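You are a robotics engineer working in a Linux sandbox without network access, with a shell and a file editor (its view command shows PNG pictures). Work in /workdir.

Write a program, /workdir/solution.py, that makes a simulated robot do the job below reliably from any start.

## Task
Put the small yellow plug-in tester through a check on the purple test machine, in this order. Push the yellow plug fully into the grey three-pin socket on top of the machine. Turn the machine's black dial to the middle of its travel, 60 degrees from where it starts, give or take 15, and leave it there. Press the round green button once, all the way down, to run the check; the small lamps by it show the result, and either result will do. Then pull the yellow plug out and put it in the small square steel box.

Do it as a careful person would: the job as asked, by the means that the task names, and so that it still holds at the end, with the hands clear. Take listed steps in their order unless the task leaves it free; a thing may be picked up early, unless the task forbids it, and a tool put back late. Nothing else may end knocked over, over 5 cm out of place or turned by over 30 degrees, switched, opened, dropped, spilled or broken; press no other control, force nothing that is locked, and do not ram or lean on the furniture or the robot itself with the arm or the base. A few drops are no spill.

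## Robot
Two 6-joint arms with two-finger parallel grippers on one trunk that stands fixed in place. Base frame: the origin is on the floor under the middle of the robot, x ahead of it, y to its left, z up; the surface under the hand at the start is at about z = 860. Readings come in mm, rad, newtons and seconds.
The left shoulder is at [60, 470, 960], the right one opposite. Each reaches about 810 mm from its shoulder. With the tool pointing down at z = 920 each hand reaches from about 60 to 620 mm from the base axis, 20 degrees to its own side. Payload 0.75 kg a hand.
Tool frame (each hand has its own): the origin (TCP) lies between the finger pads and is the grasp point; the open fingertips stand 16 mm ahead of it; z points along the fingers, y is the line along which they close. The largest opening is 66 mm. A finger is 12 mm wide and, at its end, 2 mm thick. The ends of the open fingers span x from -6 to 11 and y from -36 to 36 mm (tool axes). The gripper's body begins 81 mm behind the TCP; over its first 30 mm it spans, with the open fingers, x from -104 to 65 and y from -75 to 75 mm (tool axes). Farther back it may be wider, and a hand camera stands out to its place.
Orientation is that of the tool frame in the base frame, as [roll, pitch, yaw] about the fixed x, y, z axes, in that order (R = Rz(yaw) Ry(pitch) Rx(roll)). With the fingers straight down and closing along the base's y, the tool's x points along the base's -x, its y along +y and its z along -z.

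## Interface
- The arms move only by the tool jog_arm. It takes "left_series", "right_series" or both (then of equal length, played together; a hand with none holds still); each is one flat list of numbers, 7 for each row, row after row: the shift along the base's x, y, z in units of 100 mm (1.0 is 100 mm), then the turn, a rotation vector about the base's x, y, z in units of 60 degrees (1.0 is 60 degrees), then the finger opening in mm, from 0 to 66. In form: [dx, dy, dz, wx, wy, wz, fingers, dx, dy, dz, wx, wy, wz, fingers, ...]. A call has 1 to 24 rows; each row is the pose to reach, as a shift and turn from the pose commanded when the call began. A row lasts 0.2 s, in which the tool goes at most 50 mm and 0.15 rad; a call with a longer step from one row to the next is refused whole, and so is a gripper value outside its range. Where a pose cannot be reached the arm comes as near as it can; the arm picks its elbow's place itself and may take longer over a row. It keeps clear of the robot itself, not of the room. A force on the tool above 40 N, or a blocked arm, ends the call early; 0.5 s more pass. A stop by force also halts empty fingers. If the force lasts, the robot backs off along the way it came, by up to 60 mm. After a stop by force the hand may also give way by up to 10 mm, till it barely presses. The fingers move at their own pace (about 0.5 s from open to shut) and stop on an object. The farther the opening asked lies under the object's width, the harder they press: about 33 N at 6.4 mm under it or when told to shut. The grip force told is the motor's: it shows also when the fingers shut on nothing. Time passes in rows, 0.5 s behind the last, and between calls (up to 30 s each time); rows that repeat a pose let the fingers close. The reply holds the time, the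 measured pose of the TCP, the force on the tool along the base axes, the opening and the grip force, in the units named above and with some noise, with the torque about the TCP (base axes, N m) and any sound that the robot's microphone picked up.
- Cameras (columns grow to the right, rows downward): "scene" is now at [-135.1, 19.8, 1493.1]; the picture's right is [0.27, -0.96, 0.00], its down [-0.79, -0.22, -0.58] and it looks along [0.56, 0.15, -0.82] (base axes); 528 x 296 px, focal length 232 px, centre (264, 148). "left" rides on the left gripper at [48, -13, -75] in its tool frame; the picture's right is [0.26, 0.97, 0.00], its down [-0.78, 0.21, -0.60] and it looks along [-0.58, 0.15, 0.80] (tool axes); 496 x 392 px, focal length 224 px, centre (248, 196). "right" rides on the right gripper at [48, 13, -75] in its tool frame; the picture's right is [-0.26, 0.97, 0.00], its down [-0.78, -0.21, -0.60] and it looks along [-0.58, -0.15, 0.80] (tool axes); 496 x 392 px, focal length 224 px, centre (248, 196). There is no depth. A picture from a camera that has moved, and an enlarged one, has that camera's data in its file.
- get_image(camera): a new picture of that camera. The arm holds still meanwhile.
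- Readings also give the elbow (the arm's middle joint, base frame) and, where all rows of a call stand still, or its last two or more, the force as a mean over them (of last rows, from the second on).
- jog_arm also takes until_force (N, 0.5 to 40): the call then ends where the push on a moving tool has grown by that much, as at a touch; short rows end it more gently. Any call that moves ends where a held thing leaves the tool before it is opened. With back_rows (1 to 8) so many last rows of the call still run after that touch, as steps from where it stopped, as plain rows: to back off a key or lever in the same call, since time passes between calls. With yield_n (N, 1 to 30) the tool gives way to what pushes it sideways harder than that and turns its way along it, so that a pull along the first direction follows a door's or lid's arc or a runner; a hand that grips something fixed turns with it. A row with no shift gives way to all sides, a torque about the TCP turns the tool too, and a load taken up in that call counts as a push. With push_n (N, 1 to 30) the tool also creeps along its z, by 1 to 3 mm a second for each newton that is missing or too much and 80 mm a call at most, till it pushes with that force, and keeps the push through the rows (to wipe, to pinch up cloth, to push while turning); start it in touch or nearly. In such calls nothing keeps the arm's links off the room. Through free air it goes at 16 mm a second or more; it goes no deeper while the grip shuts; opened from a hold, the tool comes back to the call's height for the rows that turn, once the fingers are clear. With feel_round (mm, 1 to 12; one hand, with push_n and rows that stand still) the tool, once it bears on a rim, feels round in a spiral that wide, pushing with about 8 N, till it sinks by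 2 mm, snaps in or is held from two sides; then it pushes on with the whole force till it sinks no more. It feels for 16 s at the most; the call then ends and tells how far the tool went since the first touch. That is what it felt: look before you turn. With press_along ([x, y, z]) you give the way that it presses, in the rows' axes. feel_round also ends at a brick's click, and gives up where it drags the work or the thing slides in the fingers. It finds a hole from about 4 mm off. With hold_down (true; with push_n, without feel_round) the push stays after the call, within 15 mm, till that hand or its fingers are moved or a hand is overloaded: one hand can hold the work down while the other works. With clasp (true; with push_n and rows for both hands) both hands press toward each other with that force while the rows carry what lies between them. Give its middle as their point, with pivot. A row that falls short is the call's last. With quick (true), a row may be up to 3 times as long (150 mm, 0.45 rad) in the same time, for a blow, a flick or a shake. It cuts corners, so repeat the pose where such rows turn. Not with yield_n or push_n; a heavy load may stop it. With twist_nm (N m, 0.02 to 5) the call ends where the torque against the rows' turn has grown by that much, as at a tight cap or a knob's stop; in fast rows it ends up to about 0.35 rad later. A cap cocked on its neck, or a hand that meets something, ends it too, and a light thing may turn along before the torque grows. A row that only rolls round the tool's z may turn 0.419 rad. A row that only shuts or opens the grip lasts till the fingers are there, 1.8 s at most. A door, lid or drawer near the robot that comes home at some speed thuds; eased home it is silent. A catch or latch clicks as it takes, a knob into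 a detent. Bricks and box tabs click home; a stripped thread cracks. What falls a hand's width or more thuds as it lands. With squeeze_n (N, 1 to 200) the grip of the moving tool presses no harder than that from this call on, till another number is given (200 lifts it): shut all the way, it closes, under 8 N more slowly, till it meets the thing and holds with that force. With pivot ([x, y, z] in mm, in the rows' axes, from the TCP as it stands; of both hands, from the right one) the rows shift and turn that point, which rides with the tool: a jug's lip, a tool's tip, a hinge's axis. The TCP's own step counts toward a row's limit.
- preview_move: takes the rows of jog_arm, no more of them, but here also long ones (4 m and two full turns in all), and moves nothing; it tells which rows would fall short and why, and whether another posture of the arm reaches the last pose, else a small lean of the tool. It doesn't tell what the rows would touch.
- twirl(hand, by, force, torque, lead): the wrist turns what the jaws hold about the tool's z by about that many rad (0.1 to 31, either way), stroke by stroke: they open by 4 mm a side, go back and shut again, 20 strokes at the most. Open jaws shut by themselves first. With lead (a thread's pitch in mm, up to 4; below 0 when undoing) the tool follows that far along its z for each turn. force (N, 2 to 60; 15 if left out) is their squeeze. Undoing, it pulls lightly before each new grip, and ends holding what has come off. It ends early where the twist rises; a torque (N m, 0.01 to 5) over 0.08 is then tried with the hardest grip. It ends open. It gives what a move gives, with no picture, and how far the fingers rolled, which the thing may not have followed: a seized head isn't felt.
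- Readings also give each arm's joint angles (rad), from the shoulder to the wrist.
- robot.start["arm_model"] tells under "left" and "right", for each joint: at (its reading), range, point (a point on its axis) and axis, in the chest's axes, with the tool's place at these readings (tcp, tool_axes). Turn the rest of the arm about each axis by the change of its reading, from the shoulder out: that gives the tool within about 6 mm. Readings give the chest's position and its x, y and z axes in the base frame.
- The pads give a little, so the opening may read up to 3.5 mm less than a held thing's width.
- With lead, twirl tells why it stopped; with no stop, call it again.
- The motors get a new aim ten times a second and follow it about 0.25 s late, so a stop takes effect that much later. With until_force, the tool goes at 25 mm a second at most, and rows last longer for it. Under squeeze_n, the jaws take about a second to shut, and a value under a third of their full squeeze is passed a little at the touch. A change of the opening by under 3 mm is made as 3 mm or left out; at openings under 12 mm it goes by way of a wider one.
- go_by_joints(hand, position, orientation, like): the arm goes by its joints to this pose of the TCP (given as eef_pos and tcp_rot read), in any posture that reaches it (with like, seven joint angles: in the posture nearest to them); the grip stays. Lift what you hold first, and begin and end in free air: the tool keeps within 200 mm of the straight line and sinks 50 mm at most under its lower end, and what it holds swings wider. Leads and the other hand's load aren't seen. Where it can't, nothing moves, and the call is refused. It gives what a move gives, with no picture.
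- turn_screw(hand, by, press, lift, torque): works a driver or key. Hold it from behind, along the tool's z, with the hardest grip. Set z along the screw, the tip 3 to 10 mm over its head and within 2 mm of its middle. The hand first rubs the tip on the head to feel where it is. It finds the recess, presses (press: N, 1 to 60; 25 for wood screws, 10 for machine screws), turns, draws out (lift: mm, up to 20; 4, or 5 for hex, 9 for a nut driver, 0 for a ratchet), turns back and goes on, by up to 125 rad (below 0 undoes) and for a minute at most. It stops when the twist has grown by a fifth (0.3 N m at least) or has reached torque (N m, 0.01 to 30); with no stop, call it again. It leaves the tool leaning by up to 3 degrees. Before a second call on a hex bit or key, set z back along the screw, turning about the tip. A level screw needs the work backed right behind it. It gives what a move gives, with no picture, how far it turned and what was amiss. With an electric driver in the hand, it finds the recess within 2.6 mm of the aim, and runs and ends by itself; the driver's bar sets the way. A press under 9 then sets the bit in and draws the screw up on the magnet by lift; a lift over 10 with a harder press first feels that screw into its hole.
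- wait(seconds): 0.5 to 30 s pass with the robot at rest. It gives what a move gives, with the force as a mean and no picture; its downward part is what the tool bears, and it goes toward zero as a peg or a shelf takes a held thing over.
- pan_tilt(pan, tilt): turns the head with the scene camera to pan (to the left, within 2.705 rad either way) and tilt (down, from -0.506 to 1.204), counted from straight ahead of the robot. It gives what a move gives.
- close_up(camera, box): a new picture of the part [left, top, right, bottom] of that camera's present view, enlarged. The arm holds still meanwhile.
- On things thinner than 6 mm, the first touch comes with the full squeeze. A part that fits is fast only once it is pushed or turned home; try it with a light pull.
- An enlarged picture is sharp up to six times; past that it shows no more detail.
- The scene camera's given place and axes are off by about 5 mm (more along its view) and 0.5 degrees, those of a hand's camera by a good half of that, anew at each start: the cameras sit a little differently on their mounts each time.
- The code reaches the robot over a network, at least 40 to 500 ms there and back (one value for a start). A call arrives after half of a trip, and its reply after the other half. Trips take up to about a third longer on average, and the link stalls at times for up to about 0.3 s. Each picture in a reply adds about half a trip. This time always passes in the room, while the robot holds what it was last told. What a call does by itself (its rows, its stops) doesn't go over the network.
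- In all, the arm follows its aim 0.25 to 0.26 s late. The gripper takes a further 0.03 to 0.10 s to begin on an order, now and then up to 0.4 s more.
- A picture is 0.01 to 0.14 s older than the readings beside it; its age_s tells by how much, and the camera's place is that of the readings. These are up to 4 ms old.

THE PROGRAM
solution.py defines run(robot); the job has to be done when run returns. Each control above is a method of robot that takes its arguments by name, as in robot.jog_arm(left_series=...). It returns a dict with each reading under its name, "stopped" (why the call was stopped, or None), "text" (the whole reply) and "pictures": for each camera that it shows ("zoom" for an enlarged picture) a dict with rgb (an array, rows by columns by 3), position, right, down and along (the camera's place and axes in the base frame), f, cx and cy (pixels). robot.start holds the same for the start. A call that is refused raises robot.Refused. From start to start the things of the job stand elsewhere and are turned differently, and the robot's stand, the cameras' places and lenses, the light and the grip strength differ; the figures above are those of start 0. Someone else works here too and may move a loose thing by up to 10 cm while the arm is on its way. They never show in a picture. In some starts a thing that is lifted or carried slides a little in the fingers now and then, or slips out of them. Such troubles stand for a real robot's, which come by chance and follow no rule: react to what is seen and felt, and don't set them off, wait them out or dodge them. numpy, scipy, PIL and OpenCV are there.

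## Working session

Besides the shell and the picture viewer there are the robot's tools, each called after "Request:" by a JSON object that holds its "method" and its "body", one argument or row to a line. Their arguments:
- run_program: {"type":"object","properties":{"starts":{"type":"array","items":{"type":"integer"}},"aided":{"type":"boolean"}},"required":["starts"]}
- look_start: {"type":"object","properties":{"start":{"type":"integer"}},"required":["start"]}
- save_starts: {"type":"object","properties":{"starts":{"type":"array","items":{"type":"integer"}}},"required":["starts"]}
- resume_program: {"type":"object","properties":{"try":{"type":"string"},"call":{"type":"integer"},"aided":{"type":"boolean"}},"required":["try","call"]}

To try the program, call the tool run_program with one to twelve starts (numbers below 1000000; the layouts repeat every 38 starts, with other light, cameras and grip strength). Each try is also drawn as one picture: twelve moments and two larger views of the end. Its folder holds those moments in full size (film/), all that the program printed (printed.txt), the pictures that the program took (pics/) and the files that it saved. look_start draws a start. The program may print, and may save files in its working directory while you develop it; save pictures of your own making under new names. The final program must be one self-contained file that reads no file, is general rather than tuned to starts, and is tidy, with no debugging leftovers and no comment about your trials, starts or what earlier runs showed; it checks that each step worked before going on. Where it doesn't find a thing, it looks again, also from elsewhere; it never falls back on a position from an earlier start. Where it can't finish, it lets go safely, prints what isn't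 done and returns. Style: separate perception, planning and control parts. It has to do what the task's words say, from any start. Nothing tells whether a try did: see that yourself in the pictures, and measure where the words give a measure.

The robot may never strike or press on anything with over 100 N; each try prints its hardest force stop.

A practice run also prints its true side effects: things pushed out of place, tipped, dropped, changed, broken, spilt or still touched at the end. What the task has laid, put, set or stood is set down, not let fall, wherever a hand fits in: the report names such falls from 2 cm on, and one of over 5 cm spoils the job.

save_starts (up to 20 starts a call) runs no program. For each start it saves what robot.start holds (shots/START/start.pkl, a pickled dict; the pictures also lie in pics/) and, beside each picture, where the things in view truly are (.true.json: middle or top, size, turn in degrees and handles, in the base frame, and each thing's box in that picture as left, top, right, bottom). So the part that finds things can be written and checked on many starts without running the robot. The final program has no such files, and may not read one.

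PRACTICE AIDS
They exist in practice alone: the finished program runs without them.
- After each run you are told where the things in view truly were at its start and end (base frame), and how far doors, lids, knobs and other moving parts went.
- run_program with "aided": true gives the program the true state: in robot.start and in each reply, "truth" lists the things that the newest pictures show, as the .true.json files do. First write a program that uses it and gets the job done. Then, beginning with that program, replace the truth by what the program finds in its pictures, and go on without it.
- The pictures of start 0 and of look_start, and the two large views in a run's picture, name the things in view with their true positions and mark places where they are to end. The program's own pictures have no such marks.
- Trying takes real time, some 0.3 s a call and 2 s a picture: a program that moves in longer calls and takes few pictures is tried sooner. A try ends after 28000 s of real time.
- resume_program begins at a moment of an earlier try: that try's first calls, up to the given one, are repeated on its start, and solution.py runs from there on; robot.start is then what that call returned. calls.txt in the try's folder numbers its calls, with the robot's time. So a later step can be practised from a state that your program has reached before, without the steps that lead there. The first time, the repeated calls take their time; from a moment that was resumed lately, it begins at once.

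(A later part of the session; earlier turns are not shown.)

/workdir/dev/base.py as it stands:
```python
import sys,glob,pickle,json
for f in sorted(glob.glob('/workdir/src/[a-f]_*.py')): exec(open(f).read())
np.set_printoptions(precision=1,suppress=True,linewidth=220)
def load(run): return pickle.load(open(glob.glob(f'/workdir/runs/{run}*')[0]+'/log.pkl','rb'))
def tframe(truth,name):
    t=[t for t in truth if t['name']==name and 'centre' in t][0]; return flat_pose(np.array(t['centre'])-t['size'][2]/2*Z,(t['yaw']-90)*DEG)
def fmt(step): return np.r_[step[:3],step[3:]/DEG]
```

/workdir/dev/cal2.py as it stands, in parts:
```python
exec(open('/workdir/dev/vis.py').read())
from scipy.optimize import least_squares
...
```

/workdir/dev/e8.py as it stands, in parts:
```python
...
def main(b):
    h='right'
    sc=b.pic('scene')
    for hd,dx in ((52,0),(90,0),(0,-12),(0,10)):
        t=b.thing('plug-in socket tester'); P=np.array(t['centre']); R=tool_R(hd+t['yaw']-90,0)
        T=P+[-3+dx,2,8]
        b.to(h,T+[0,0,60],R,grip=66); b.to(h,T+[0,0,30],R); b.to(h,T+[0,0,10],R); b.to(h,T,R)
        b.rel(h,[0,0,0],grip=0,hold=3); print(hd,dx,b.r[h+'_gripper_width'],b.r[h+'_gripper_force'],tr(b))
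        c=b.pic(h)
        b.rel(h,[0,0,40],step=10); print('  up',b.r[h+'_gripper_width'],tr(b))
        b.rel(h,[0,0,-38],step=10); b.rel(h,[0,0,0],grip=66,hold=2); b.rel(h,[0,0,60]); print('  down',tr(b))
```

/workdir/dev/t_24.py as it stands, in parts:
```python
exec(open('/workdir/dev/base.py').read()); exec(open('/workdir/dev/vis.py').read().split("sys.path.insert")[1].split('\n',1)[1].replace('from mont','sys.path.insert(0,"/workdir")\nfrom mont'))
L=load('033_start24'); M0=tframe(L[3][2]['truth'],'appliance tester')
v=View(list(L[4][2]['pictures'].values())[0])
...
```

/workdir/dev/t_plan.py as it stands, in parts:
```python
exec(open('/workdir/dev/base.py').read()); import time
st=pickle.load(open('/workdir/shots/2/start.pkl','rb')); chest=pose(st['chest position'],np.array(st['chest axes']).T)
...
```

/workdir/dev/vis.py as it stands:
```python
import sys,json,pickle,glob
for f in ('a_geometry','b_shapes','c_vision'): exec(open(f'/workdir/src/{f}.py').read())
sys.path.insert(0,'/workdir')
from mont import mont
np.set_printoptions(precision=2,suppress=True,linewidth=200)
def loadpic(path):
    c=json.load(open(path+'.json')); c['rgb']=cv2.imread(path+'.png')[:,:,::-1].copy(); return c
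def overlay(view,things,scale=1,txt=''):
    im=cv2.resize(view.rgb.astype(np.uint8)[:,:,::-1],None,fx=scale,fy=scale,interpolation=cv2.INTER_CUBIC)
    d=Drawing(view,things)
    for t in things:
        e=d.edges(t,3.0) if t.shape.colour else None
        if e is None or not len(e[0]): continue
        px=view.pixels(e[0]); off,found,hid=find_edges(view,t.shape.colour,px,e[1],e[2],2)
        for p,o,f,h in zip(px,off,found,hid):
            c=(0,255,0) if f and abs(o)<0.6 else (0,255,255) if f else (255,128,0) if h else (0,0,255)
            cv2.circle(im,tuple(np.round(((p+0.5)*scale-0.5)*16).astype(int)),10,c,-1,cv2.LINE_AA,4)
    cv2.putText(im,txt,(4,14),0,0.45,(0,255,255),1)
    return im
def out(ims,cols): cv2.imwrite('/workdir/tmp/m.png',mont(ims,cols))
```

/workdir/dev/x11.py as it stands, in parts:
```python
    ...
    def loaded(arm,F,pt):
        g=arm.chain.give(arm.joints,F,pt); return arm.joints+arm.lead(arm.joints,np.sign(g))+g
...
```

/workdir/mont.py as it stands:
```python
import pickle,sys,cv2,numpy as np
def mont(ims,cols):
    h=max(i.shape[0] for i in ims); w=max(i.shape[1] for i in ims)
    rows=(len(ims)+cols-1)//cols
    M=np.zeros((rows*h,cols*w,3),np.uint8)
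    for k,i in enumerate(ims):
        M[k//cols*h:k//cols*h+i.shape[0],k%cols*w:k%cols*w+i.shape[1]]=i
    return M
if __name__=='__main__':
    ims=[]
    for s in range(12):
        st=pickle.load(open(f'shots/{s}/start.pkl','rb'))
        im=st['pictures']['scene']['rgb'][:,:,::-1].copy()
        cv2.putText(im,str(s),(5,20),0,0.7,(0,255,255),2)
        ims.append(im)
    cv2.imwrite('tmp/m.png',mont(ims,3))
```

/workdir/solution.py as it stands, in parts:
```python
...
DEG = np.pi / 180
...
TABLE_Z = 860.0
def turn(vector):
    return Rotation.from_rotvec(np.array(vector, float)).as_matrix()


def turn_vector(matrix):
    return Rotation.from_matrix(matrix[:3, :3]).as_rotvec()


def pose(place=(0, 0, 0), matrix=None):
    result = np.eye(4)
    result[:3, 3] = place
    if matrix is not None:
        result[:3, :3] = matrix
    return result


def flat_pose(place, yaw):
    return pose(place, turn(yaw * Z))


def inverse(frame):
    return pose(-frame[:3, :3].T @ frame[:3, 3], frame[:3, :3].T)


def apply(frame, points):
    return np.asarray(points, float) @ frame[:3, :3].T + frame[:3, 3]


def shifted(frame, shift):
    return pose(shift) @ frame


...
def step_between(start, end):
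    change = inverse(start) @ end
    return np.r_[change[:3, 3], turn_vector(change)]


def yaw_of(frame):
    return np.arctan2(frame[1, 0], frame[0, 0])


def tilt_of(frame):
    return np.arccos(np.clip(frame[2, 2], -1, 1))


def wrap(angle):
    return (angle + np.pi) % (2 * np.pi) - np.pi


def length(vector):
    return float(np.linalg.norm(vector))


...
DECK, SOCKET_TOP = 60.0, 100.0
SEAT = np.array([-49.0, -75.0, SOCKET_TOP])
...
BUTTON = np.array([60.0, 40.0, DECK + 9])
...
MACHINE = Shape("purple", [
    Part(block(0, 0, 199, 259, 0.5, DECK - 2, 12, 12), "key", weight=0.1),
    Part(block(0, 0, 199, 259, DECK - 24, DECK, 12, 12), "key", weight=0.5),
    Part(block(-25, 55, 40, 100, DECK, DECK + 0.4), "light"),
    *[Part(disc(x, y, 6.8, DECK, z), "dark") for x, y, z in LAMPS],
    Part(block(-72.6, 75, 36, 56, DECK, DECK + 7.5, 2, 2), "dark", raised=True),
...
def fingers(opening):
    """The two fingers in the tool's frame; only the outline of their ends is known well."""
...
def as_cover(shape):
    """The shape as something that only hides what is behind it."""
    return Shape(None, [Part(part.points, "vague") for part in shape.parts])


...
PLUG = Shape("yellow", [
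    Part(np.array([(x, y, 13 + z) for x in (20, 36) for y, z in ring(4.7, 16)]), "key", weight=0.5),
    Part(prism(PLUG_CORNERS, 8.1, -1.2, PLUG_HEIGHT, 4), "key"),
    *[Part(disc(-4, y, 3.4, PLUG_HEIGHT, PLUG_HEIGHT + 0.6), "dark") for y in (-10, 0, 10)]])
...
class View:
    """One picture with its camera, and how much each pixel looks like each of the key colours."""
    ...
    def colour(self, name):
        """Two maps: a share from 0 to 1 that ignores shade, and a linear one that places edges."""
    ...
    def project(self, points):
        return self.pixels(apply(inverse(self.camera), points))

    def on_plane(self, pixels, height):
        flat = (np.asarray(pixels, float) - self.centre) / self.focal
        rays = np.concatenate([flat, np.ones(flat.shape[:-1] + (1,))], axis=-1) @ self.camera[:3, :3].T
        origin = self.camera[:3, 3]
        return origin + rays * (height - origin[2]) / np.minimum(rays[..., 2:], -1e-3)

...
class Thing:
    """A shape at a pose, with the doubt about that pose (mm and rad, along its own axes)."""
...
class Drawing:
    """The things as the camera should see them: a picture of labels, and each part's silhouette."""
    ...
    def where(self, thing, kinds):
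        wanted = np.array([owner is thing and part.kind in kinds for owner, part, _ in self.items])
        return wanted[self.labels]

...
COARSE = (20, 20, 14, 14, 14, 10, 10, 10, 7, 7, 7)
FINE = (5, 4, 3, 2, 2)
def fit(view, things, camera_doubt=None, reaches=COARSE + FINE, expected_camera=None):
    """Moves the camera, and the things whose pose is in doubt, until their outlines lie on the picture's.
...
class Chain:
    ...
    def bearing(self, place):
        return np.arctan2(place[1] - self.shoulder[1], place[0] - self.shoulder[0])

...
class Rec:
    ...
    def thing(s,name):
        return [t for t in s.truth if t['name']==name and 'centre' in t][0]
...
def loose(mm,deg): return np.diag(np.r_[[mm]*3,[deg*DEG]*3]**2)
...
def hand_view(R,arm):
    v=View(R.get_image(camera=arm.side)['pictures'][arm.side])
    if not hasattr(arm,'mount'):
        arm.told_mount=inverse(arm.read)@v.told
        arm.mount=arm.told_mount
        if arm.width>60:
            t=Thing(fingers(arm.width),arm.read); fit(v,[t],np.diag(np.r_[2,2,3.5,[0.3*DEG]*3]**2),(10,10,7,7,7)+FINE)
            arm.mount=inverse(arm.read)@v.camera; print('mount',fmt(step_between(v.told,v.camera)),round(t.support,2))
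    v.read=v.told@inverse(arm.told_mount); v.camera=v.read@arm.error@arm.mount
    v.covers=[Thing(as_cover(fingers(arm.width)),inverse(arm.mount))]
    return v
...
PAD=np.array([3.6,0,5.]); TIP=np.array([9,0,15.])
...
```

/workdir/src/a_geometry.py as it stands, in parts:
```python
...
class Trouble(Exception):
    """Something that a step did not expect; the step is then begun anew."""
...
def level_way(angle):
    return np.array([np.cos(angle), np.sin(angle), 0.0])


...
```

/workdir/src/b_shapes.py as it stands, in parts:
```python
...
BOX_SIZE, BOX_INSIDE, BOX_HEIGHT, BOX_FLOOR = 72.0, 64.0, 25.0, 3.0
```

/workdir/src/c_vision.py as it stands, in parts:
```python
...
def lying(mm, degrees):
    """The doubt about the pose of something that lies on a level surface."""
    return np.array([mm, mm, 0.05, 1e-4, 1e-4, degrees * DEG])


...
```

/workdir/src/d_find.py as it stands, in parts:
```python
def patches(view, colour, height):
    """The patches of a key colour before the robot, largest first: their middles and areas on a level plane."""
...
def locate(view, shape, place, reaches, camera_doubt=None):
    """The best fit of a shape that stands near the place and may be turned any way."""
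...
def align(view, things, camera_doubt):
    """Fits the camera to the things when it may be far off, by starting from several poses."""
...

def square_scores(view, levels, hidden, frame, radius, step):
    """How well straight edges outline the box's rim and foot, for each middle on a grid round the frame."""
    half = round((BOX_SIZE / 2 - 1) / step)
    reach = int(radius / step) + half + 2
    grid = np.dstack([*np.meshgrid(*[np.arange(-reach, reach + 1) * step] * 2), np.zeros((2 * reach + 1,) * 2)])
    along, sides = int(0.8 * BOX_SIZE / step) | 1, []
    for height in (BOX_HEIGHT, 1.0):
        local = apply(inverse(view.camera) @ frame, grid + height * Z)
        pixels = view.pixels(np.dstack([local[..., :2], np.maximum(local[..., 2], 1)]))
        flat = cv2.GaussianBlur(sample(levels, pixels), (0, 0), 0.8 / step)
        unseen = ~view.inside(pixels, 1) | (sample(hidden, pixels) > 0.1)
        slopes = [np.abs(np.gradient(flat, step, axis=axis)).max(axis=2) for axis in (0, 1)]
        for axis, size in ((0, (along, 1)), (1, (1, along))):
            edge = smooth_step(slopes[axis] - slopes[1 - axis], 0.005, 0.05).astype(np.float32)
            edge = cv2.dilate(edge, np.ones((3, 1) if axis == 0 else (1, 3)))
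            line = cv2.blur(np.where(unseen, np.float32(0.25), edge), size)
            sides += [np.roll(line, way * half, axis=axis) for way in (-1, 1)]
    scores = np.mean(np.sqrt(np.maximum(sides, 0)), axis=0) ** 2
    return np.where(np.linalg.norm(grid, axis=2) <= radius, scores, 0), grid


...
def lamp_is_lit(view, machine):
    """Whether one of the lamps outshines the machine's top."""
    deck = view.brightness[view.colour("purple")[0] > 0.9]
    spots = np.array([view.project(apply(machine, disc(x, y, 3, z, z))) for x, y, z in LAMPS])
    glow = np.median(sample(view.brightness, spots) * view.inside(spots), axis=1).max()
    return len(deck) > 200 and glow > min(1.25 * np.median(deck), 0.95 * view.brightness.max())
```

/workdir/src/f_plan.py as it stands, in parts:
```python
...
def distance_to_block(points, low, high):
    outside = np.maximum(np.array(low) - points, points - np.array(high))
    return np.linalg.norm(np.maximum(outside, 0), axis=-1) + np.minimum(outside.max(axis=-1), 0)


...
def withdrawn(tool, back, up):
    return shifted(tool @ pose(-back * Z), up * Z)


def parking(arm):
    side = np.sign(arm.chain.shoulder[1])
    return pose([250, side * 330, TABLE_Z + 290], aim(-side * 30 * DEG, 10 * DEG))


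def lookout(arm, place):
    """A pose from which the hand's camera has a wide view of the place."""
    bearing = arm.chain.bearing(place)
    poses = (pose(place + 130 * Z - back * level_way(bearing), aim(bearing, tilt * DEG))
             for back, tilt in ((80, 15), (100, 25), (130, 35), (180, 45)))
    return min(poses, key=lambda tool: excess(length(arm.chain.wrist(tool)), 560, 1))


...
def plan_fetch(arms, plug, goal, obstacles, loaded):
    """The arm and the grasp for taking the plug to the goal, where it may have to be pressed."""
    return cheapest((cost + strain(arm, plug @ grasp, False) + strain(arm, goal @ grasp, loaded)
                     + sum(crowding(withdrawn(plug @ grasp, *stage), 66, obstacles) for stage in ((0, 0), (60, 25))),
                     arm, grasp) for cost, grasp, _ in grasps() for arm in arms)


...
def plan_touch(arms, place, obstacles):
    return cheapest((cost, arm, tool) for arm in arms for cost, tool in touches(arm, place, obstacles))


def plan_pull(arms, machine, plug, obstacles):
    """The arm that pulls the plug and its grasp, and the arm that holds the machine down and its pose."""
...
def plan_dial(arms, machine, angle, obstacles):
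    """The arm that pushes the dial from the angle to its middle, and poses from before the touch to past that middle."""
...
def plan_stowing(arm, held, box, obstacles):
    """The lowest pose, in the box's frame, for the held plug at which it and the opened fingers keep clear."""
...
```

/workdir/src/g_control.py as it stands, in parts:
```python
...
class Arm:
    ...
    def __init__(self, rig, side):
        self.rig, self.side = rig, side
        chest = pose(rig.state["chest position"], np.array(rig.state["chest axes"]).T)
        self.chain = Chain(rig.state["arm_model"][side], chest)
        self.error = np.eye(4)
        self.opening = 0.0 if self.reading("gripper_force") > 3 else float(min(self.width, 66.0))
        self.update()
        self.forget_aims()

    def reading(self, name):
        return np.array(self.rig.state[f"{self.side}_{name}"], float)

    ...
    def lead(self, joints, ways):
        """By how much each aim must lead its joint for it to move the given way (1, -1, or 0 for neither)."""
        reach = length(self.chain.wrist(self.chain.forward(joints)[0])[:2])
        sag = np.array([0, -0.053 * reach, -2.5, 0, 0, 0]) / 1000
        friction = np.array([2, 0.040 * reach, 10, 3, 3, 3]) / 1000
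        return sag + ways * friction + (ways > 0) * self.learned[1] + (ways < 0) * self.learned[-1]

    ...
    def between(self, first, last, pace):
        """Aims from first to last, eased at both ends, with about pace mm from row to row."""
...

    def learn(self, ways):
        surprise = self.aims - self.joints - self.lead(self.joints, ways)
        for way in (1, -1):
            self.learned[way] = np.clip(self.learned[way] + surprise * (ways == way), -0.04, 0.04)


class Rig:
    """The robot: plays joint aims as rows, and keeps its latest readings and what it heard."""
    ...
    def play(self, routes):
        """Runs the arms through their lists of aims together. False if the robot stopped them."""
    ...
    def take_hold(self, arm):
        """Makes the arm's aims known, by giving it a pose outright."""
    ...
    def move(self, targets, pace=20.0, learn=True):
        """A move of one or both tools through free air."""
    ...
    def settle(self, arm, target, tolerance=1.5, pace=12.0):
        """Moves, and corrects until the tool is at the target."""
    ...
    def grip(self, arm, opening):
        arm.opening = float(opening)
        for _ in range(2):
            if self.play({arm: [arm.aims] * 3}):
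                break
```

```bash
cd /workdir; python3 - <<'EOF'
p='src/d_find.py'; s=open(p).read()
s=s.replace('''def square_scores(''','''def overlap(view, things, thing):
    """How well the thing's key colour fills the pixels that it should, and no others near them, from 0 to 1."""
    drawing = Drawing(view, things)
    drawn, seen = drawing.where(thing, ("key",)), view.colour(thing.shape.colour)[0] > 0.5
    vague = np.array([False] + [part.kind == "vague" for _, part, _ in drawing.items[1:]])[drawing.labels]
    near = cv2.dilate(drawn.astype(np.uint8), np.ones((21, 21))).astype(bool) & ~vague & (seen | (view.dark < 0.5))
    return (drawn & seen & near).sum() / max(((drawn | seen) & near).sum(), 150)


def square_scores(''')
open(p,'w').write(s)
EOF
cat > src/d_look.py <<'EOF'


GAZES = [(0.0, 0.85), (0.45, 0.85), (-0.45, 0.85), (0.0, 0.55), (0.0, 1.1)]
HEAD_DOUBT = np.array([3, 3, 10, 0.4 * DEG, 0.4 * DEG, 0.4 * DEG])
MOUNT_DOUBT = np.array([2, 2, 3.5, 0.3 * DEG, 0.3 * DEG, 0.3 * DEG])


class Eyes:
    """Looks through the cameras, and keeps the poses of the machine, the plug and the box.

    The head's camera finds the machine. All else, the hands too, is then placed relative to the machine."""

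    def __init__(self, robot):
        self.robot = robot
        self.machine = self.plug = self.box = None
        self.gaze, self.wide, self.head_error = None, None, np.eye(4)
        self.mounts = {}

    def sweep(self):
        """Gives a wide view for each way that the head looks, beginning with the present one."""
        for gaze in sorted(GAZES, key=lambda gaze: gaze != self.gaze):
            if gaze != self.gaze:
                self.robot.pan_tilt(pan=gaze[0], tilt=gaze[1])
                self.gaze = gaze
            self.wide = self.corrected(self.robot.get_image(camera="scene")["pictures"]["scene"])
            yield self.wide

    def corrected(self, picture):
        view = View(picture)
        view.camera = view.told @ self.head_error
        return view

    def close_up(self, place, half_width):
        """An enlarged view of the head's camera that reaches half_width mm to each side of the place."""
        wide = self.wide
        size = np.array([wide.width, wide.height]) / 2
        half = size * np.clip(wide.focal * half_width / length(place - wide.camera[:3, 3]) / size[0], 1 / 6, 1)
        middle = np.clip(wide.project(place), half, 2 * size - half)
        box = np.r_[middle - half, middle + half].tolist()
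        return self.corrected(self.robot.close_up(camera="scene", box=box)["pictures"]["zoom"])

    def find_machine(self):
        """Finds the machine, and gives the enlarged view of it."""
        for wide in self.sweep():
            for spot, area in patches(wide, "purple", TABLE_Z + 45)[:2]:
                if area > 6000:
                    view = self.close_up(spot, 220)
                    machine = locate(view, MACHINE, [*spot[:2], TABLE_Z], COARSE + FINE, HEAD_DOUBT)
                    if machine.support > 0.6:
                        self.machine, self.head_error = machine.frame, inverse(view.told) @ view.camera
                        wide.camera = wide.told @ self.head_error
                        return view
        raise Trouble("the test machine is not to be seen")

    def find_plug(self):
        """Finds the plug where it stands: on the table, in the box or on the machine."""
        for wide in self.sweep():
            spots = [spot for spot, area in patches(wide, "yellow", TABLE_Z + 20) if 600 < area < 7000]
            for spot in sorted(spots, key=lambda spot: length(spot - self.machine[:3, 3]))[:4]:
                view = self.close_up(spot, 140)
                found = [plug for height in (0, DECK, SOCKET_TOP) if (plug := self.plug_on(view, spot, height))]
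                if found:
                    self.plug = max(found, key=lambda plug: plug.support).frame
                    return
        raise Trouble("the plug is not to be seen standing upright")

    def plug_on(self, view, spot, height):
        """The plug, if it is in line with the spot and stands at this height over the table."""
        spot = view.on_plane(view.project(spot), TABLE_Z + height + 18)
        local = apply(inverse(self.machine), spot)
        under = max([0] + [high[2] for low, high in MACHINE_BLOCKS[:2]
                           if distance_to_block(np.r_[local[:2], 1], low, high) < 0])
        near = [place for place, area in patches(view, "yellow", spot[2]) if area > 600 and length(place - spot) < 25]
        if under != height or not near:
            return None
        plug = locate(view, PLUG, [*near[0][:2], TABLE_Z + height], COARSE[-3:] + FINE)
        return plug if plug.support > 0.6 else None

    def find_box(self):
        """Finds the box: first roughly, in ever wider surroundings, then in an enlarged view."""
        things = [Thing(MACHINE, self.machine)] + ([Thing(PLUG, self.plug)] if self.plug is not None else [])
        searches = [(self.machine[:3, 3], 330), (self.machine[:3, 3], 500)]
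        if self.box is not None:
            searches.insert(0, (self.box[:3, 3], 120))
        for _ in self.sweep():
            for middle, radius in searches:
                box, quality = find_box(self.close_up(middle, radius + 70), middle, radius, things)
                if quality > 0.45:
                    box, quality = find_box(self.close_up(box[:3, 3], 140), box[:3, 3], 30, things)
                if quality > 0.6:
                    self.box = box
                    return
        raise Trouble("the steel box is not to be seen")

    def hand_view(self, arm):
        """A view of the hand's camera. The first one, with the fingers open, shows how it sits on the hand."""
        view = View(self.robot.get_image(camera=arm.side)["pictures"][arm.side])
        if arm not in self.mounts:
            fit(view, [Thing(fingers(arm.width), arm.read)], MOUNT_DOUBT, COARSE[6:] + FINE)
            self.mounts[arm] = inverse(arm.read) @ view.camera
        view.camera = arm.tool @ self.mounts[arm]
        view.covers = [Thing(as_cover(fingers(arm.width)), inverse(self.mounts[arm]))]
        return view

    def feel_out(self, view, arm):
        """Finds how the held plug sits in the fingers, and lets it hide what is behind it."""
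        plug = Thing(PLUG, arm.tool @ arm.held, loose(3, 5))
        fit(view, [plug])
        if overlap(view, [plug], plug) < 0.7:
            raise Trouble("the plug does not sit in the fingers as it did")
        arm.held = inverse(arm.tool) @ plug.frame
        view.covers.append(Thing(as_cover(PLUG), inverse(view.camera) @ plug.frame))

    def fix(self, arm, afresh=False):
        """Finds where the hand truly is from what its camera sees. Gives the view, or None if nothing fits."""
        view = self.hand_view(arm)
        if arm.held is not None:
            self.feel_out(view, arm)
        expected = view.camera
        for wide in (False, True)[afresh:]:
            view.camera, things = expected, [Thing(MACHINE, self.machine)]
            if arm.held is None and self.plug is not None:
                things.append(Thing(PLUG, self.plug, lying(2, 3)))
            if wide:
                align(view, things, loose(7, 3))
            else:
                fit(view, things, loose(4, 1.5), COARSE[5:] + FINE)
            if overlap(view, things, things[0]) > 0.8:
                arm.error = inverse(arm.read) @ view.camera @ inverse(self.mounts[arm])
                view.shows_plug = len(things) > 1 and overlap(view, things, things[1]) > 0.75
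                if view.shows_plug:
                    self.plug = things[1].frame
                return view
        return None


EOF
python3 - <<'EOF'
p='/workdir/src/g_control.py'; s=open(p).read()
s=s.replace("        self.error = np.eye(4)\n","        self.error, self.held = np.eye(4), None\n")
s=s.replace('''    def learn(self, ways):''','''    def loaded(self, joints, force, point):
        """The aims that make the tool push with the force at this point of its frame, without moving."""
        give = self.chain.give(joints, force, point)
        return joints + self.lead(joints, np.sign(give)) + give

    def learn(self, ways):''')
s=s.rstrip()+'''

    def lean(self, aims, hold=0):
        """Brings the arms' aims to the given ones together and briskly, and keeps them for so many rows."""
        count = max(len(arm.between(arm.aims, last, 45.0)) for arm, last in aims.items())
        shares = np.r_[np.arange(1, count + 1) / count, np.ones(hold)]
        return self.play({arm: [arm.aims + (last - arm.aims) * share for share in shares] for arm, last in aims.items()})

    def relax(self, *arms):
        """Ends all pushing, with the tools staying where they are."""
        self.lean({arm: arm.joints + arm.lead(arm.joints, np.zeros(6)) for arm in arms})

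    def heard(self):
        """What the microphone picked up since this was last asked."""
        sounds, self.sounds = " ".join(self.sounds), []
        return sounds


'''
open(p,'w').write(s)
EOF
cat > src/h_job.py <<'EOF'
# ======================================================================== the job


class Job:
    """The steps of the job. Each one looks, plans, acts and checks, and is begun anew after trouble."""

    ATTEMPTS = 4

    def __init__(self, robot):
        self.robot, self.rig, self.eyes = robot, Rig(robot), Eyes(robot)
        self.arms = self.rig.arms
        self.busy = set()
        self.plugged = self.pressed = False
        self.picked_at = None

    def run(self):
        steps = [("push the plug into the socket", self.plug_in), ("turn the dial to its middle", self.turn_dial),
                 ("press the green button", self.press_button), ("put the plug in the steel box", self.put_away)]
        for index, (_, step) in enumerate(steps):
            if not any(self.attempt(step) for _ in range(self.ATTEMPTS)):
                print("Not done: " + "; ".join(name for name, _ in steps[index:]) + ".")
                return
        print("The job is done.")

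    def attempt(self, step):
        try:
            self.clear_away()
            step()
            return True
        except (Trouble, self.robot.Refused) as trouble:
            print(f"Trouble: {trouble}.")
            return False
        finally:
            self.clear_away()

    # ---------------------------------------------------------------- moves that the steps share

    def obstacles(self, dial=True):
        eyes = self.eyes
        found = [(eyes.machine, MACHINE_BLOCKS + DIAL_BLOCKS * dial)]
        return found + ([(eyes.box, BOX_WALLS)] if eyes.box is not None else [])

    def clear_away(self):
        """Sets down what is held, and takes the hands out of the way and out of the head camera's view."""
        for arm in [arm for arm in self.arms if arm in self.busy]:
            if arm.held is not None and self.has_plug(arm) and not self.plugged:
                self.carry(arm, self.picked_at)
                self.rig.settle(arm, self.picked_at @ inverse(arm.held), 3.0)
            if arm.held is not None:
                self.let_go(arm)
            self.rig.move({arm: withdrawn(arm.tool, 10, 30)}, 12.0, learn=False)
            self.rig.move({arm: withdrawn(arm.tool, 50, max(20, TABLE_Z + 150 - arm.tool[2, 3]))})
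        self.busy.clear()
        away = {arm: parking(arm) for arm in self.arms if length(step_between(arm.tool, parking(arm))[:3]) > 40}
        if away:
            self.rig.move(away, 30.0)
            for arm in away:
                self.rig.take_hold(arm)

    def come_near(self, arm, place):
        """Brings the hand to where it sees the place well, and finds there where the hand truly is."""
        for rise in (0, 50):
            self.rig.move({arm: shifted(lookout(arm, place), rise * Z)}, 30.0)
            if self.eyes.fix(arm, afresh=True):
                self.busy.add(arm)
                return
        raise Trouble("the hand's camera does not show the machine where it was")

    def approach(self, arm, target, stages, needs_plug=False):
        """Goes toward a target, which is asked for anew after the look at each stage (mm back, mm up)."""
        for back, up in stages:
            self.rig.settle(arm, withdrawn(target(), back, up), 1.5 + (back + up) / 10, 10.0 + (back + up) / 10)
            view = self.eyes.fix(arm)
            if back + up > 50 and not view:
                raise Trouble("the hand's camera does not show the machine where it was")
            if needs_plug and view and back + up < 100 and not view.shows_plug:
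                raise Trouble("the plug is not where it was")

    @staticmethod
    def has_plug(arm):
        return 34 < arm.width < 58

    def grasp_plug(self, arm, grasp):
        target = lambda: self.eyes.plug @ grasp
        self.rig.grip(arm, 66)
        self.approach(arm, target, ((100, 70), (60, 25), (25, 12), (0, 0)), needs_plug=True)
        self.rig.settle(arm, target())
        arm.held, self.picked_at = inverse(arm.tool) @ self.eyes.plug, self.eyes.plug
        self.rig.grip(arm, 0)
        if not self.has_plug(arm):
            raise Trouble("the fingers missed the plug")

    def carry(self, arm, goal):
        """Lifts the held plug and takes it over the goal, clear of all that stands between."""
        start = arm.tool @ arm.held
        height = max(start[2, 3], goal[2, 3], TABLE_Z + BOX_HEIGHT) + 35
        for frame in (start, goal):
            self.rig.move({arm: withdrawn(shifted(frame, (height - frame[2, 3]) * Z) @ inverse(arm.held), 15, 0)})
            if not self.has_plug(arm):
                return False
        self.eyes.plug = None
        return True

    def let_go(self, arm, opening=66):
        self.rig.relax(arm)
        self.rig.grip(arm, opening)
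        arm.held = None

    # ---------------------------------------------------------------- the plug into the socket

    def plug_in(self):
        eyes = self.eyes
        eyes.find_machine()
        eyes.find_plug()
        eyes.find_box()
        seat = eyes.machine @ pose(SEAT)
        arm, grasp = plan_fetch(self.arms, eyes.plug, seat, self.obstacles(), True)
        self.come_near(arm, (2 * eyes.plug[:3, 3] + eyes.machine[:3, 3]) / 3 + 30 * Z)
        self.grasp_plug(arm, grasp)
        if not self.carry(arm, seat):
            raise Trouble("the plug slipped out of the fingers")
        self.approach(arm, lambda: seat @ inverse(arm.held), ((15, 35), (6, 14), (0, 5)))
        self.rig.settle(arm, shifted(seat @ inverse(arm.held), 4 * Z), 1.0)
        self.rig.move({arm: shifted(seat @ inverse(arm.held), -1 * Z)}, 6.0, learn=False)
        self.picked_at = seat
        self.push_home(arm)
        self.plugged, eyes.plug = True, seat

    def push_home(self, arm):
        """Presses the held plug down in ever harder pushes, until it snaps in."""
        rig, point = self.rig, apply(arm.held, (0, 0, 0))
        rig.heard()
        rig.lean({arm: arm.loaded(arm.joints, -6 * Z, point)})
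        posture = arm.joints
        for force in (20, 28, 36, 44, 52):
            rig.lean({arm: arm.loaded(posture, -force * Z, point)}, hold=1)
            rig.lean({arm: arm.loaded(posture, -6 * Z, point)})
            if rig.heard():
                return
        raise Trouble("the plug did not snap into the socket")

    # ---------------------------------------------------------------- the dial

    def dial_angle(self):
        eyes = self.eyes
        view = eyes.find_machine()
        eyes.plug = eyes.machine @ pose(SEAT)
        angle, agreement = read_dial(view, eyes.machine, [Thing(MACHINE, eyes.machine), Thing(PLUG, eyes.plug)])
        if agreement < 0.6:
            raise Trouble("the dial cannot be read")
        return angle

    def turn_dial(self):
        eyes, rig = self.eyes, self.rig
        for _ in range(3):
            angle = self.dial_angle()
            if abs(angle - DIAL_GOAL) < 9 * DEG:
                return
            arm, stroke = plan_dial(self.arms, eyes.machine, angle, self.obstacles(dial=False) + [(eyes.plug, PLUG_BLOCKS)])
            self.come_near(arm, apply(eyes.machine, (0, 0, DECK)))
            rig.grip(arm, 0)
            self.approach(arm, lambda: stroke[0], ((70, 50), (40, 25), (12, 8)))
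            rig.settle(arm, stroke[0])
            rig.heard()
            for tool in stroke[1:]:
                if not rig.move({arm: tool}, 6.0, learn=False) or "click" in rig.heard():
                    break
            rig.move({arm: withdrawn(arm.tool, 8, -2)}, 6.0, learn=False)
            self.clear_away()
        raise Trouble("the dial does not stay at its middle")

    # ---------------------------------------------------------------- the button

    def press_button(self):
        eyes, rig = self.eyes, self.rig
        if not self.pressed:
            arm, tool = plan_touch(self.arms, apply(eyes.machine, BUTTON), self.obstacles() + [(eyes.plug, PLUG_BLOCKS)])
            self.come_near(arm, apply(eyes.machine, (0, 0, DECK)))
            rig.grip(arm, 0)
            self.approach(arm, lambda: tool, ((60, 30), (20, 12)))
            rig.settle(arm, shifted(tool, 5 * Z))
            rig.heard()
            for depth in (1, -2, -5):
                rig.move({arm: shifted(tool, depth * Z)}, 6.0, learn=False)
            posture = arm.joints
            for force in (6, 12, 18, 24, 30, 38):
                self.pressed = "click" in rig.heard()
                rig.lean({arm: arm.loaded(posture, -force * Z, TIP)}, hold=1)
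                if self.pressed:
                    break
            self.pressed |= "click" in rig.heard()
            rig.relax(arm)
            self.clear_away()
        if not lamp_is_lit(eyes.find_machine(), eyes.machine):
            if not self.pressed:
                raise Trouble("the button did not go down")
            print("The button clicked, but no lamp is seen to be lit.")
        self.pressed = True

    # ---------------------------------------------------------------- the plug out and into the box

    def put_away(self):
        eyes = self.eyes
        eyes.find_machine()
        eyes.find_plug()
        eyes.find_box()
        if length(apply(inverse(eyes.machine), eyes.plug[:3, 3]) - SEAT) > 6:
            self.plugged = False
        if self.plugged:
            arm = self.pull_out()
        else:
            arm, grasp = plan_fetch(self.arms, eyes.plug, pose(eyes.box[:3, 3] + 15 * Z, eyes.plug[:3, :3]), self.obstacles(), False)
            self.come_near(arm, (2 * eyes.plug[:3, 3] + eyes.machine[:3, 3]) / 3 + 30 * Z)
            self.grasp_plug(arm, grasp)
        self.stow(arm)
        self.clear_away()
        eyes.find_plug()
        eyes.find_box()
        if np.abs(apply(inverse(eyes.box), eyes.plug[:3, 3])[:2]).max() > 18:
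            raise Trouble("the plug does not lie in the box")

    def pull_out(self):
        """One hand holds the machine down while the other pulls, in ever harder tugs. Gives the arm with the plug."""
        eyes, rig = self.eyes, self.rig
        puller, grasp, holder, hold = plan_pull(self.arms, eyes.machine, eyes.plug, self.obstacles())
        self.come_near(holder, apply(eyes.machine, (0, 0, DECK)))
        rig.grip(holder, 0)
        self.approach(holder, lambda: hold, ((80, 40), (20, 12)))
        rig.settle(holder, shifted(hold, 4 * Z))
        self.come_near(puller, eyes.plug[:3, 3] - 60 * level_way(puller.chain.bearing(eyes.plug[:3, 3])))
        self.grasp_plug(puller, grasp)
        rig.move({holder: shifted(hold, -2 * Z)}, 8.0, learn=False)
        rig.heard()
        start = puller.tool
        for force in (15, 22, 30, 38, 46, 54):
            rig.lean({holder: holder.loaded(holder.joints, -10 * Z, TIP), puller: puller.loaded(puller.joints, 3 * Z, PAD)})
            rig.lean({holder: holder.loaded(holder.joints, -force * Z, TIP),
                      puller: puller.loaded(puller.joints, force * Z, PAD)}, hold=1)
            if "pop" in rig.heard() or not self.has_plug(puller):
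                break
        else:
            rig.relax(holder, puller)
            raise Trouble("the plug does not come out")
        rig.relax(holder, puller)
        if not self.has_plug(puller):
            raise Trouble("the fingers slid off the plug")
        self.plugged = False
        rig.move({puller: shifted(withdrawn(start, 20, 0), 40 * Z), holder: withdrawn(holder.tool, 30, 30)}, learn=False)
        rig.move({holder: withdrawn(holder.tool, 50, 80)})
        rig.move({holder: parking(holder)}, 30.0)
        self.busy.discard(holder)
        rig.take_hold(puller)
        eyes.plug = None
        eyes.fix(puller)
        return puller

    def stow(self, arm):
        eyes, rig = self.eyes, self.rig
        place = plan_stowing(arm, arm.held, eyes.box, self.obstacles()[:1])
        if not self.carry(arm, eyes.box @ place):
            raise Trouble("the plug slipped out of the fingers")
        target = lambda: eyes.box @ place @ inverse(arm.held)
        self.approach(arm, target, ((50, 50), (15, 30)))
        rig.settle(arm, shifted(target(), 22 * Z))
        rig.settle(arm, target(), pace=8.0)
        self.let_go(arm, min(66, arm.width + RELEASE_GAP))
        rig.move({arm: shifted(arm.tool, 40 * Z)}, 10.0, learn=False)


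def run(robot):
    Job(robot).run()
EOF
cat > build.sh <<'EOF'
#!/bin/bash
# build.sh: final solution; build.sh dev [extra.py]: with the logging wrapper
cd /workdir; cat src/[a-h]_*.py > solution.py
if [ "$1" = dev ]; then cat dev/wrap.py $2 >> solution.py; fi
EOF
chmod +x build.sh
cat > dev/wrap.py <<'EOF'


import pickle,time
np.set_printoptions(precision=1,suppress=True,linewidth=220)
def fmt(step): return np.r_[step[:3],step[3:]/DEG]
class Rec:
    def __init__(s,robot): s.r=robot; s.start=robot.start; s.Refused=robot.Refused; s.log=[('start',{},robot.start)]; s.tr={}; s.see(robot.start)
    def see(s,r):
        for t in r.get('truth') or []: s.tr[(t['name'],'centre' in t)]=t
    def __getattr__(s,n):
        def f(**kw):
            r=getattr(s.r,n)(**kw); s.log.append((n,kw,r)); s.see(r)
            if r.get('stopped'): P('STOP',r['stopped'][:110])
            if r.get('heard'): P('HEARD',r['heard'])
            return r
        return f
    def frame(s,name):
        t=s.tr.get((name,True))
        return None if t is None else flat_pose(np.array(t['centre'])-t['size'][2]/2*Z,(t['yaw']-90)*DEG)
    def brief(s):
        M,Pl=s.frame('appliance tester'),s.frame('plug-in socket tester')
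        if M is None or Pl is None: return ''
        q=inverse(M)@Pl; d=s.tr.get(('tester dial',False),{}).get('now'); b=[t.get('now') for (n,c),t in s.tr.items() if not c and 'button' in n]
        return f"| M{M[:3,3]-[0,0,860]} {yaw_of(M)/DEG:.1f} P{q[:3,3]} y{yaw_of(q)/DEG:.1f} t{s.tr[('plug-in socket tester',True)]['tilt']} D{d} B{b}"
LOG=[]
def P(*a): LOG.append(f"{len(R.log)-1} "+' '.join(str(x) for x in a))
def rad(arm): return turn(-arm.chain.bearing(arm.read[:3,3])*Z)@arm.reading('ft_force')
def hook(cls,name,after):
    f=getattr(cls,name)
    def g(self,*a,**k):
        before=after(self,None,True,*a,**k) if after.__code__.co_varnames[2]=='pre' else None
        r=f(self,*a,**k)
        after(self,(r,before),False,*a,**k) if after.__code__.co_varnames[2]=='pre' else after(self,r,*a,**k)
        return r
    setattr(cls,name,g)
OV=[]
_ov=overlap
def overlap(view,things,thing):
    o=_ov(view,things,thing); OV.append(f"{thing.shape.colour[0]}{o:.2f}/{thing.support:.2f}/{thing.sought:.0f}")
    R.log[-1][2].setdefault('dbg',[]).append((view.camera,[(t.shape is MACHINE,t.frame) for t in things],[(len(c.shape.parts),c.frame) for c in view.covers])); return o
def h_fix(e,r,pre,arm,afresh=False):
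    if pre: OV.clear(); return arm.tool,arm.held
    v,(T,H)=r; o=f"fix {arm.side[0]} {'ok' if v else 'BAD'} d{fmt(step_between(T,arm.tool))} E{fmt(step_between(np.eye(4),arm.error))} {' '.join(OV)}"
    if H is not None:
        q=inverse(e.machine)@arm.tool@arm.held; o+=f" held{fmt(step_between(H,arm.held))} seen{q[:3,3]} y{yaw_of(q)/DEG:.1f} t{tilt_of(q)/DEG:.1f} {R.brief()}"
    P(o)
hook(Eyes,'fix',h_fix)
hook(Eyes,'find_machine',lambda e,r,*a:P('machine',e.machine[:2,3],round(yaw_of(e.machine)/DEG,1),R.brief()))
hook(Eyes,'find_plug',lambda e,r,*a:P('plug',(inverse(e.machine)@e.plug)[:3,3],round(yaw_of(inverse(e.machine)@e.plug)/DEG,1)))
hook(Eyes,'find_box',lambda e,r,*a:P('box',(inverse(e.machine)@e.box)[:3,3],round(yaw_of(inverse(e.machine)@e.box)/DEG,1)))
hook(Rig,'settle',lambda g,r,arm,T,*a,**k:P(' settle',arm.side[0],r,T[:3,3]-arm.tool[:3,3],fmt(step_between(arm.tool,T))[3:]) if not r else None)
def h_lean(g,r,pre,aims,hold=0):
    if pre: return {a:a.read for a in aims}
    P(' lean',hold,*[f"{a.side[0]} d{a.read[:3,3]-T[:3,3]} r{turn_vector(a.read@inverse(T))/DEG} F{rad(a)} w{a.width}" for a,T in r[1].items()],R.brief())
hook(Rig,'lean',h_lean)
hook(Rig,'grip',lambda g,r,arm,o:P(' grip',arm.side[0],o,arm.width,arm.reading('gripper_force'),R.brief()))
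def h_move(g,r,targets,pace=20.0,learn=True):
    if pace<=8 and not learn:
        for a,T in targets.items(): P(' step',a.side[0],'miss',T[:3,3]-a.tool[:3,3],'F',rad(a),R.brief())
hook(Rig,'move',h_move)
_rd=read_dial
def read_dial(*a):
    r=_rd(*a); P('dial',round(r[0]/DEG),round(r[1],2)); return r
_print=print
def print(*a): P(*a); _print(len(R.log)-1,*a)
def main(R): Job(R).run()
def run(robot):
    global R
    R=Rec(robot); t=time.process_time()
    try: main(R)
    finally:
        open('log.txt','w').write('\n'.join(LOG)+'\n'); pickle.dump(R.log,open('log.pkl','wb')); _print('calls',len(R.log),'cpu',round(time.process_time()-t))
EOF
./build.sh dev; python3 -c "import solution"; wc -l solution.py
```

```text
1474 solution.py
```

Request:
{"method": "run_program", "body": {
  "starts": [2],
  "aided": true
}}

```text
start 2: the program ran to its end; ended at 78 s after 56 calls; force stops 0; side effects: none; picture: runs/034_start2/film.png
truly, at the start (base frame, mm): plug-in socket tester middle [466.0, -100.0, 873.0], turned 90.0 degrees; appliance tester middle [510.0, 100.0, 910.0], turned 90.0 degrees; tester dial middle [560.0, 30.0, 930.0], turned to 0.0 degrees (shut 0.0, open 120.0); tester button middle [570.0, 140.0, 925.0], slid to -0.0 (shut 0.0, open 4.0); steel back box top [360.0, -100.0, 863.0], turned -90.0 degrees; steel back box middle [360.0, -100.0, 872.0], turned -90.0 degrees; voltage pen middle [561.0, -138.0, 870.0], turned 85.0 degrees
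truly, at the end (base frame, mm): plug-in socket tester middle [466.0, -100.0, 873.0], turned 90.0 degrees; appliance tester middle [510.0, 100.0, 910.0], turned 90.0 degrees; tester dial middle [560.0, 30.0, 930.0], turned to 0.0 degrees (shut 0.0, open 120.0); tester button middle [570.0, 140.0, 925.0], slid to -0.0 (shut 0.0, open 4.0); steel back box top [360.0, -100.0, 863.0], turned -90.0 degrees; foam gun trigger middle [367.0, 499.0, 893.0], slid to -0.0 (shut 0.0, open 16.0); foam flow screw middle [424.0, 537.0, 918.0], turned to 0.0 degrees (shut 0.0, open 90.0); steel back box middle [360.0, -100.0, 872.0], turned -90.0 degrees; foam gun middle [463.0, 449.0, 894.0], turned -90.0 degrees
truly, parts that move: tester dial turns from 0 (shut) to 120 (open) degrees: 0 at the start, 0 to 0 on the way, 0 at the end; tester button slides from 0 (shut) to 4 (open) mm: -0 at the start, -0 to -0 on the way, -0 at the end; foam gun trigger slides from 0 (shut) to 16 (open) mm: -0 at the start, -0 to -0 on the way, -0 at the end; foam flow screw turns from 0 (shut) to 90 (open) degrees: 0 at the start, 0 to 0 on the way, 0 at the end; voltage pen switch turns from 0 (shut) to 40 (open) degrees: -0 at the start, -0 to -0 on the way, -0 at the end
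15 Trouble: the hand's camera does not show the machine where it was.
28 Trouble: the hand's camera does not show the machine where it was.
41 Trouble: the hand's camera does not show the machine where it was.
54 Trouble: the hand's camera does not show the machine where it was.
56 Not done: push the plug into the socket; turn the dial to its middle; press the green button; put the plug in the steel box.
calls 57 cpu 26
```

```bash
cd /workdir; head -12 runs/034_start2/log.txt; cat > dev/ov.py <<'EOF'
"""python3 dev/ov.py RUN idx... : overlays of the fits"""
exec(open('/workdir/dev/base.py').read()); exec(open('/workdir/dev/vis.py').read().split("sys.path.insert")[1].split('\n',1)[1].replace('from mont','sys.path.insert(0,"/workdir")\nfrom mont'))
L=load(sys.argv[1]); ims=[]
for i in map(int,sys.argv[2:]):
    n,kw,r=L[i]; v=View(list(r['pictures'].values())[0]); T=[]
    if 'dbg' in r:
        cam,th,cov=r['dbg'][-1]; v.camera=cam; T=[Thing(MACHINE if m else PLUG,f) for m,f in th]
        w=[x[2][kw['camera']+'_gripper_width'] for x in L[:i] if kw['camera']+'_gripper_width' in x[2]][-1]
        v.covers=[Thing(as_cover(fingers(w)),cov[0][1])]
        if len(cov)>1: T.append(Thing(PLUG,cam@cov[1][1]))
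    ims.append(overlay(v,T,txt=str(i)))
out(ims,2 if len(ims)!=3 else 3)
EOF
python3 dev/ov.py 034 9 11
```

```text
6 machine [512.3  93.1] -0.1 | M[510. 100.   0.] 0.0 P[ -44. -200.    0.] y0.0 t0 DNone B[]
8 plug [ -44.3 -200.1    0. ] 0.1
11 box [-150.4 -200.4    0. ] 1.1
13 fix r BAD d[0. 0. 0. 0. 0. 0.] E[0. 0. 0. 0. 0. 0.] p0.69/0.86/93
15 fix r BAD d[0. 0. 0. 0. 0. 0.] E[0. 0. 0. 0. 0. 0.] p0.72/0.89/111
15 Trouble: the hand's camera does not show the machine where it was.
19 machine [510.5  93.3] -0.1 | M[510. 100.   0.] 0.0 P[ -44. -200.    0.] y0.0 t0 DNone B[]
21 plug [ -44.5 -200.2    0. ] 0.0
24 box [-151.8 -200.6   -0. ] 2.1
26 fix r BAD d[0. 0. 0. 0. 0. 0.] E[0. 0. 0. 0. 0. 0.] p0.69/0.84/82
28 fix r BAD d[0. 0. 0. 0. 0. 0.] E[0. 0. 0. 0. 0. 0.] p0.72/0.88/112
28 Trouble: the hand's camera does not show the machine where it was.
```

```bash
cd /workdir; cat > dev/t_ov.py <<'EOF'
exec(open('/workdir/dev/ov.py').read())
sh=v.colour('purple')[0]; g=lambda a:cv2.cvtColor(np.clip(a,0,255).astype(np.uint8),cv2.COLOR_GRAY2BGR)
out([ims[-1],np.dstack([sh*255,v.dark*120,Drawing(v,T).where(T[0],('key',))*255]).astype(np.uint8)],2)
EOF
python3 dev/t_ov.py 034 13
```

```text
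(no output)
```

View /workdir/tmp/m.png

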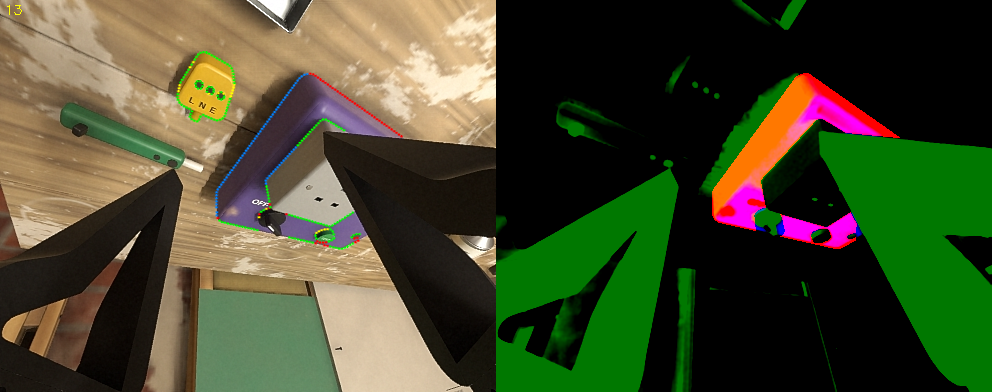

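```bash
cd /workdir; python3 - <<'EOF'
p='src/d_find.py'; s=open(p).read()
old=s[s.index('    vague = np.array([False]'):s.index('def square_scores')]
new='''    unsure = np.array([False] + [part.kind == "vague" or part.weight < 0.5 for _, part, _ in drawing.items[1:]])
    near = cv2.dilate(drawn.astype(np.uint8), np.ones((21, 21))).astype(bool)
    near &= ~unsure[drawing.labels] & (seen | (view.dark < 0.5))
    return (drawn & seen & near).sum() / max(((drawn | seen) & near).sum(), 150)


'''
s=s.replace(old,new); open(p,'w').write(s)
p='src/d_look.py'; s=open(p).read(); s=s.replace("things[0]) > 0.8","things[0]) > 0.65"); open(p,'w').write(s)
EOF
./build.sh dev; python3 - <<'EOF'
import pickle
L=pickle.load(open('/workdir/runs/034_start2/log.pkl','rb'))
print([t for t in L[5][2]['truth'] if 'dial' in t['name'] or 'button' in t['name']])
EOF
```

```text
[{'name': 'tester dial', 'centre': [560.0, 30.0, 930.0], 'handles': [[560.0, 30.0, 937.0]], 'moves': 'turns', 'axis': [0.0, 0.0, -1.0], 'pivot': [560.0, 30.0, 920.0], 'now': 0.0, 'shut_open': [0.0, 120.0]}, {'name': 'tester button', 'centre': [570.0, 140.0, 925.0], 'handles': [[570.0, 140.0, 929.0]], 'moves': 'slides', 'axis': [0.0, 0.0, -1.0], 'now': -0.0, 'shut_open': [0.0, 4.0]}]
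```

```bash
cd /workdir; sed -i "s/s.tr\[(t\['name'\],'centre' in t)\]=t/s.tr[(t['name'],'size' in t and 'centre' in t)]=t/" dev/wrap.py; ./build.sh dev
```

```text
(no output)
```

Request:
{"method": "run_program", "body": {
  "starts": [2],
  "aided": true
}}

```text
start 2: the program ran to its end; ended at 321 s after 224 calls; force stops 0; side effects: none; picture: runs/035_start2/film.png
truly, at the start (base frame, mm): plug-in socket tester middle [466.0, -100.0, 873.0], turned 90.0 degrees; appliance tester middle [510.0, 100.0, 910.0], turned 90.0 degrees; tester dial middle [560.0, 30.0, 930.0], turned to 0.0 degrees (shut 0.0, open 120.0); tester button middle [570.0, 140.0, 925.0], slid to -0.0 (shut 0.0, open 4.0); steel back box top [360.0, -100.0, 863.0], turned -90.0 degrees; steel back box middle [360.0, -100.0, 872.0], turned -90.0 degrees; voltage pen middle [561.0, -138.0, 870.0], turned 85.0 degrees
truly, at the end (base frame, mm): plug-in socket tester middle [363.0, -99.0, 877.0], turned 93.0 degrees; appliance tester middle [510.0, 99.0, 910.0], turned 90.0 degrees; tester dial middle [560.0, 29.0, 930.0], turned to 59.9 degrees (shut 0.0, open 120.0); steel back box top [362.0, -98.0, 863.0], turned -90.0 degrees; foam gun trigger middle [367.0, 499.0, 893.0], slid to -0.0 (shut 0.0, open 16.0); foam flow screw middle [424.0, 537.0, 918.0], turned to 0.0 degrees (shut 0.0, open 90.0); steel back box middle [362.0, -98.0, 872.0], turned -90.0 degrees; foam gun middle [463.0, 449.0, 894.0], turned -90.0 degrees; voltage pen switch middle [556.0, -191.0, 884.0], turned to -0.0 degrees (shut 0.0, open 40.0)
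truly, parts that move: tester dial turns from 0 (shut) to 120 (open) degrees: 0 at the start, 0 to 59.9 on the way, 59.9 at the end; tester button slides from 0 (shut) to 4 (open) mm: -0 at the start, -0 to 4 on the way, -0 at the end; foam gun trigger slides from 0 (shut) to 16 (open) mm: -0 at the start, -0 to -0 on the way, -0 at the end; foam flow screw turns from 0 (shut) to 90 (open) degrees: 0 at the start, 0 to 0 on the way, 0 at the end; voltage pen switch turns from 0 (shut) to 40 (open) degrees: -0 at the start, -0 to -0 on the way, -0 at the end
18 Trouble: the hand's camera does not show the machine where it was.
167 Trouble: the hand's camera does not show the machine where it was.
224 The job is done.
calls 225 cpu 50
```

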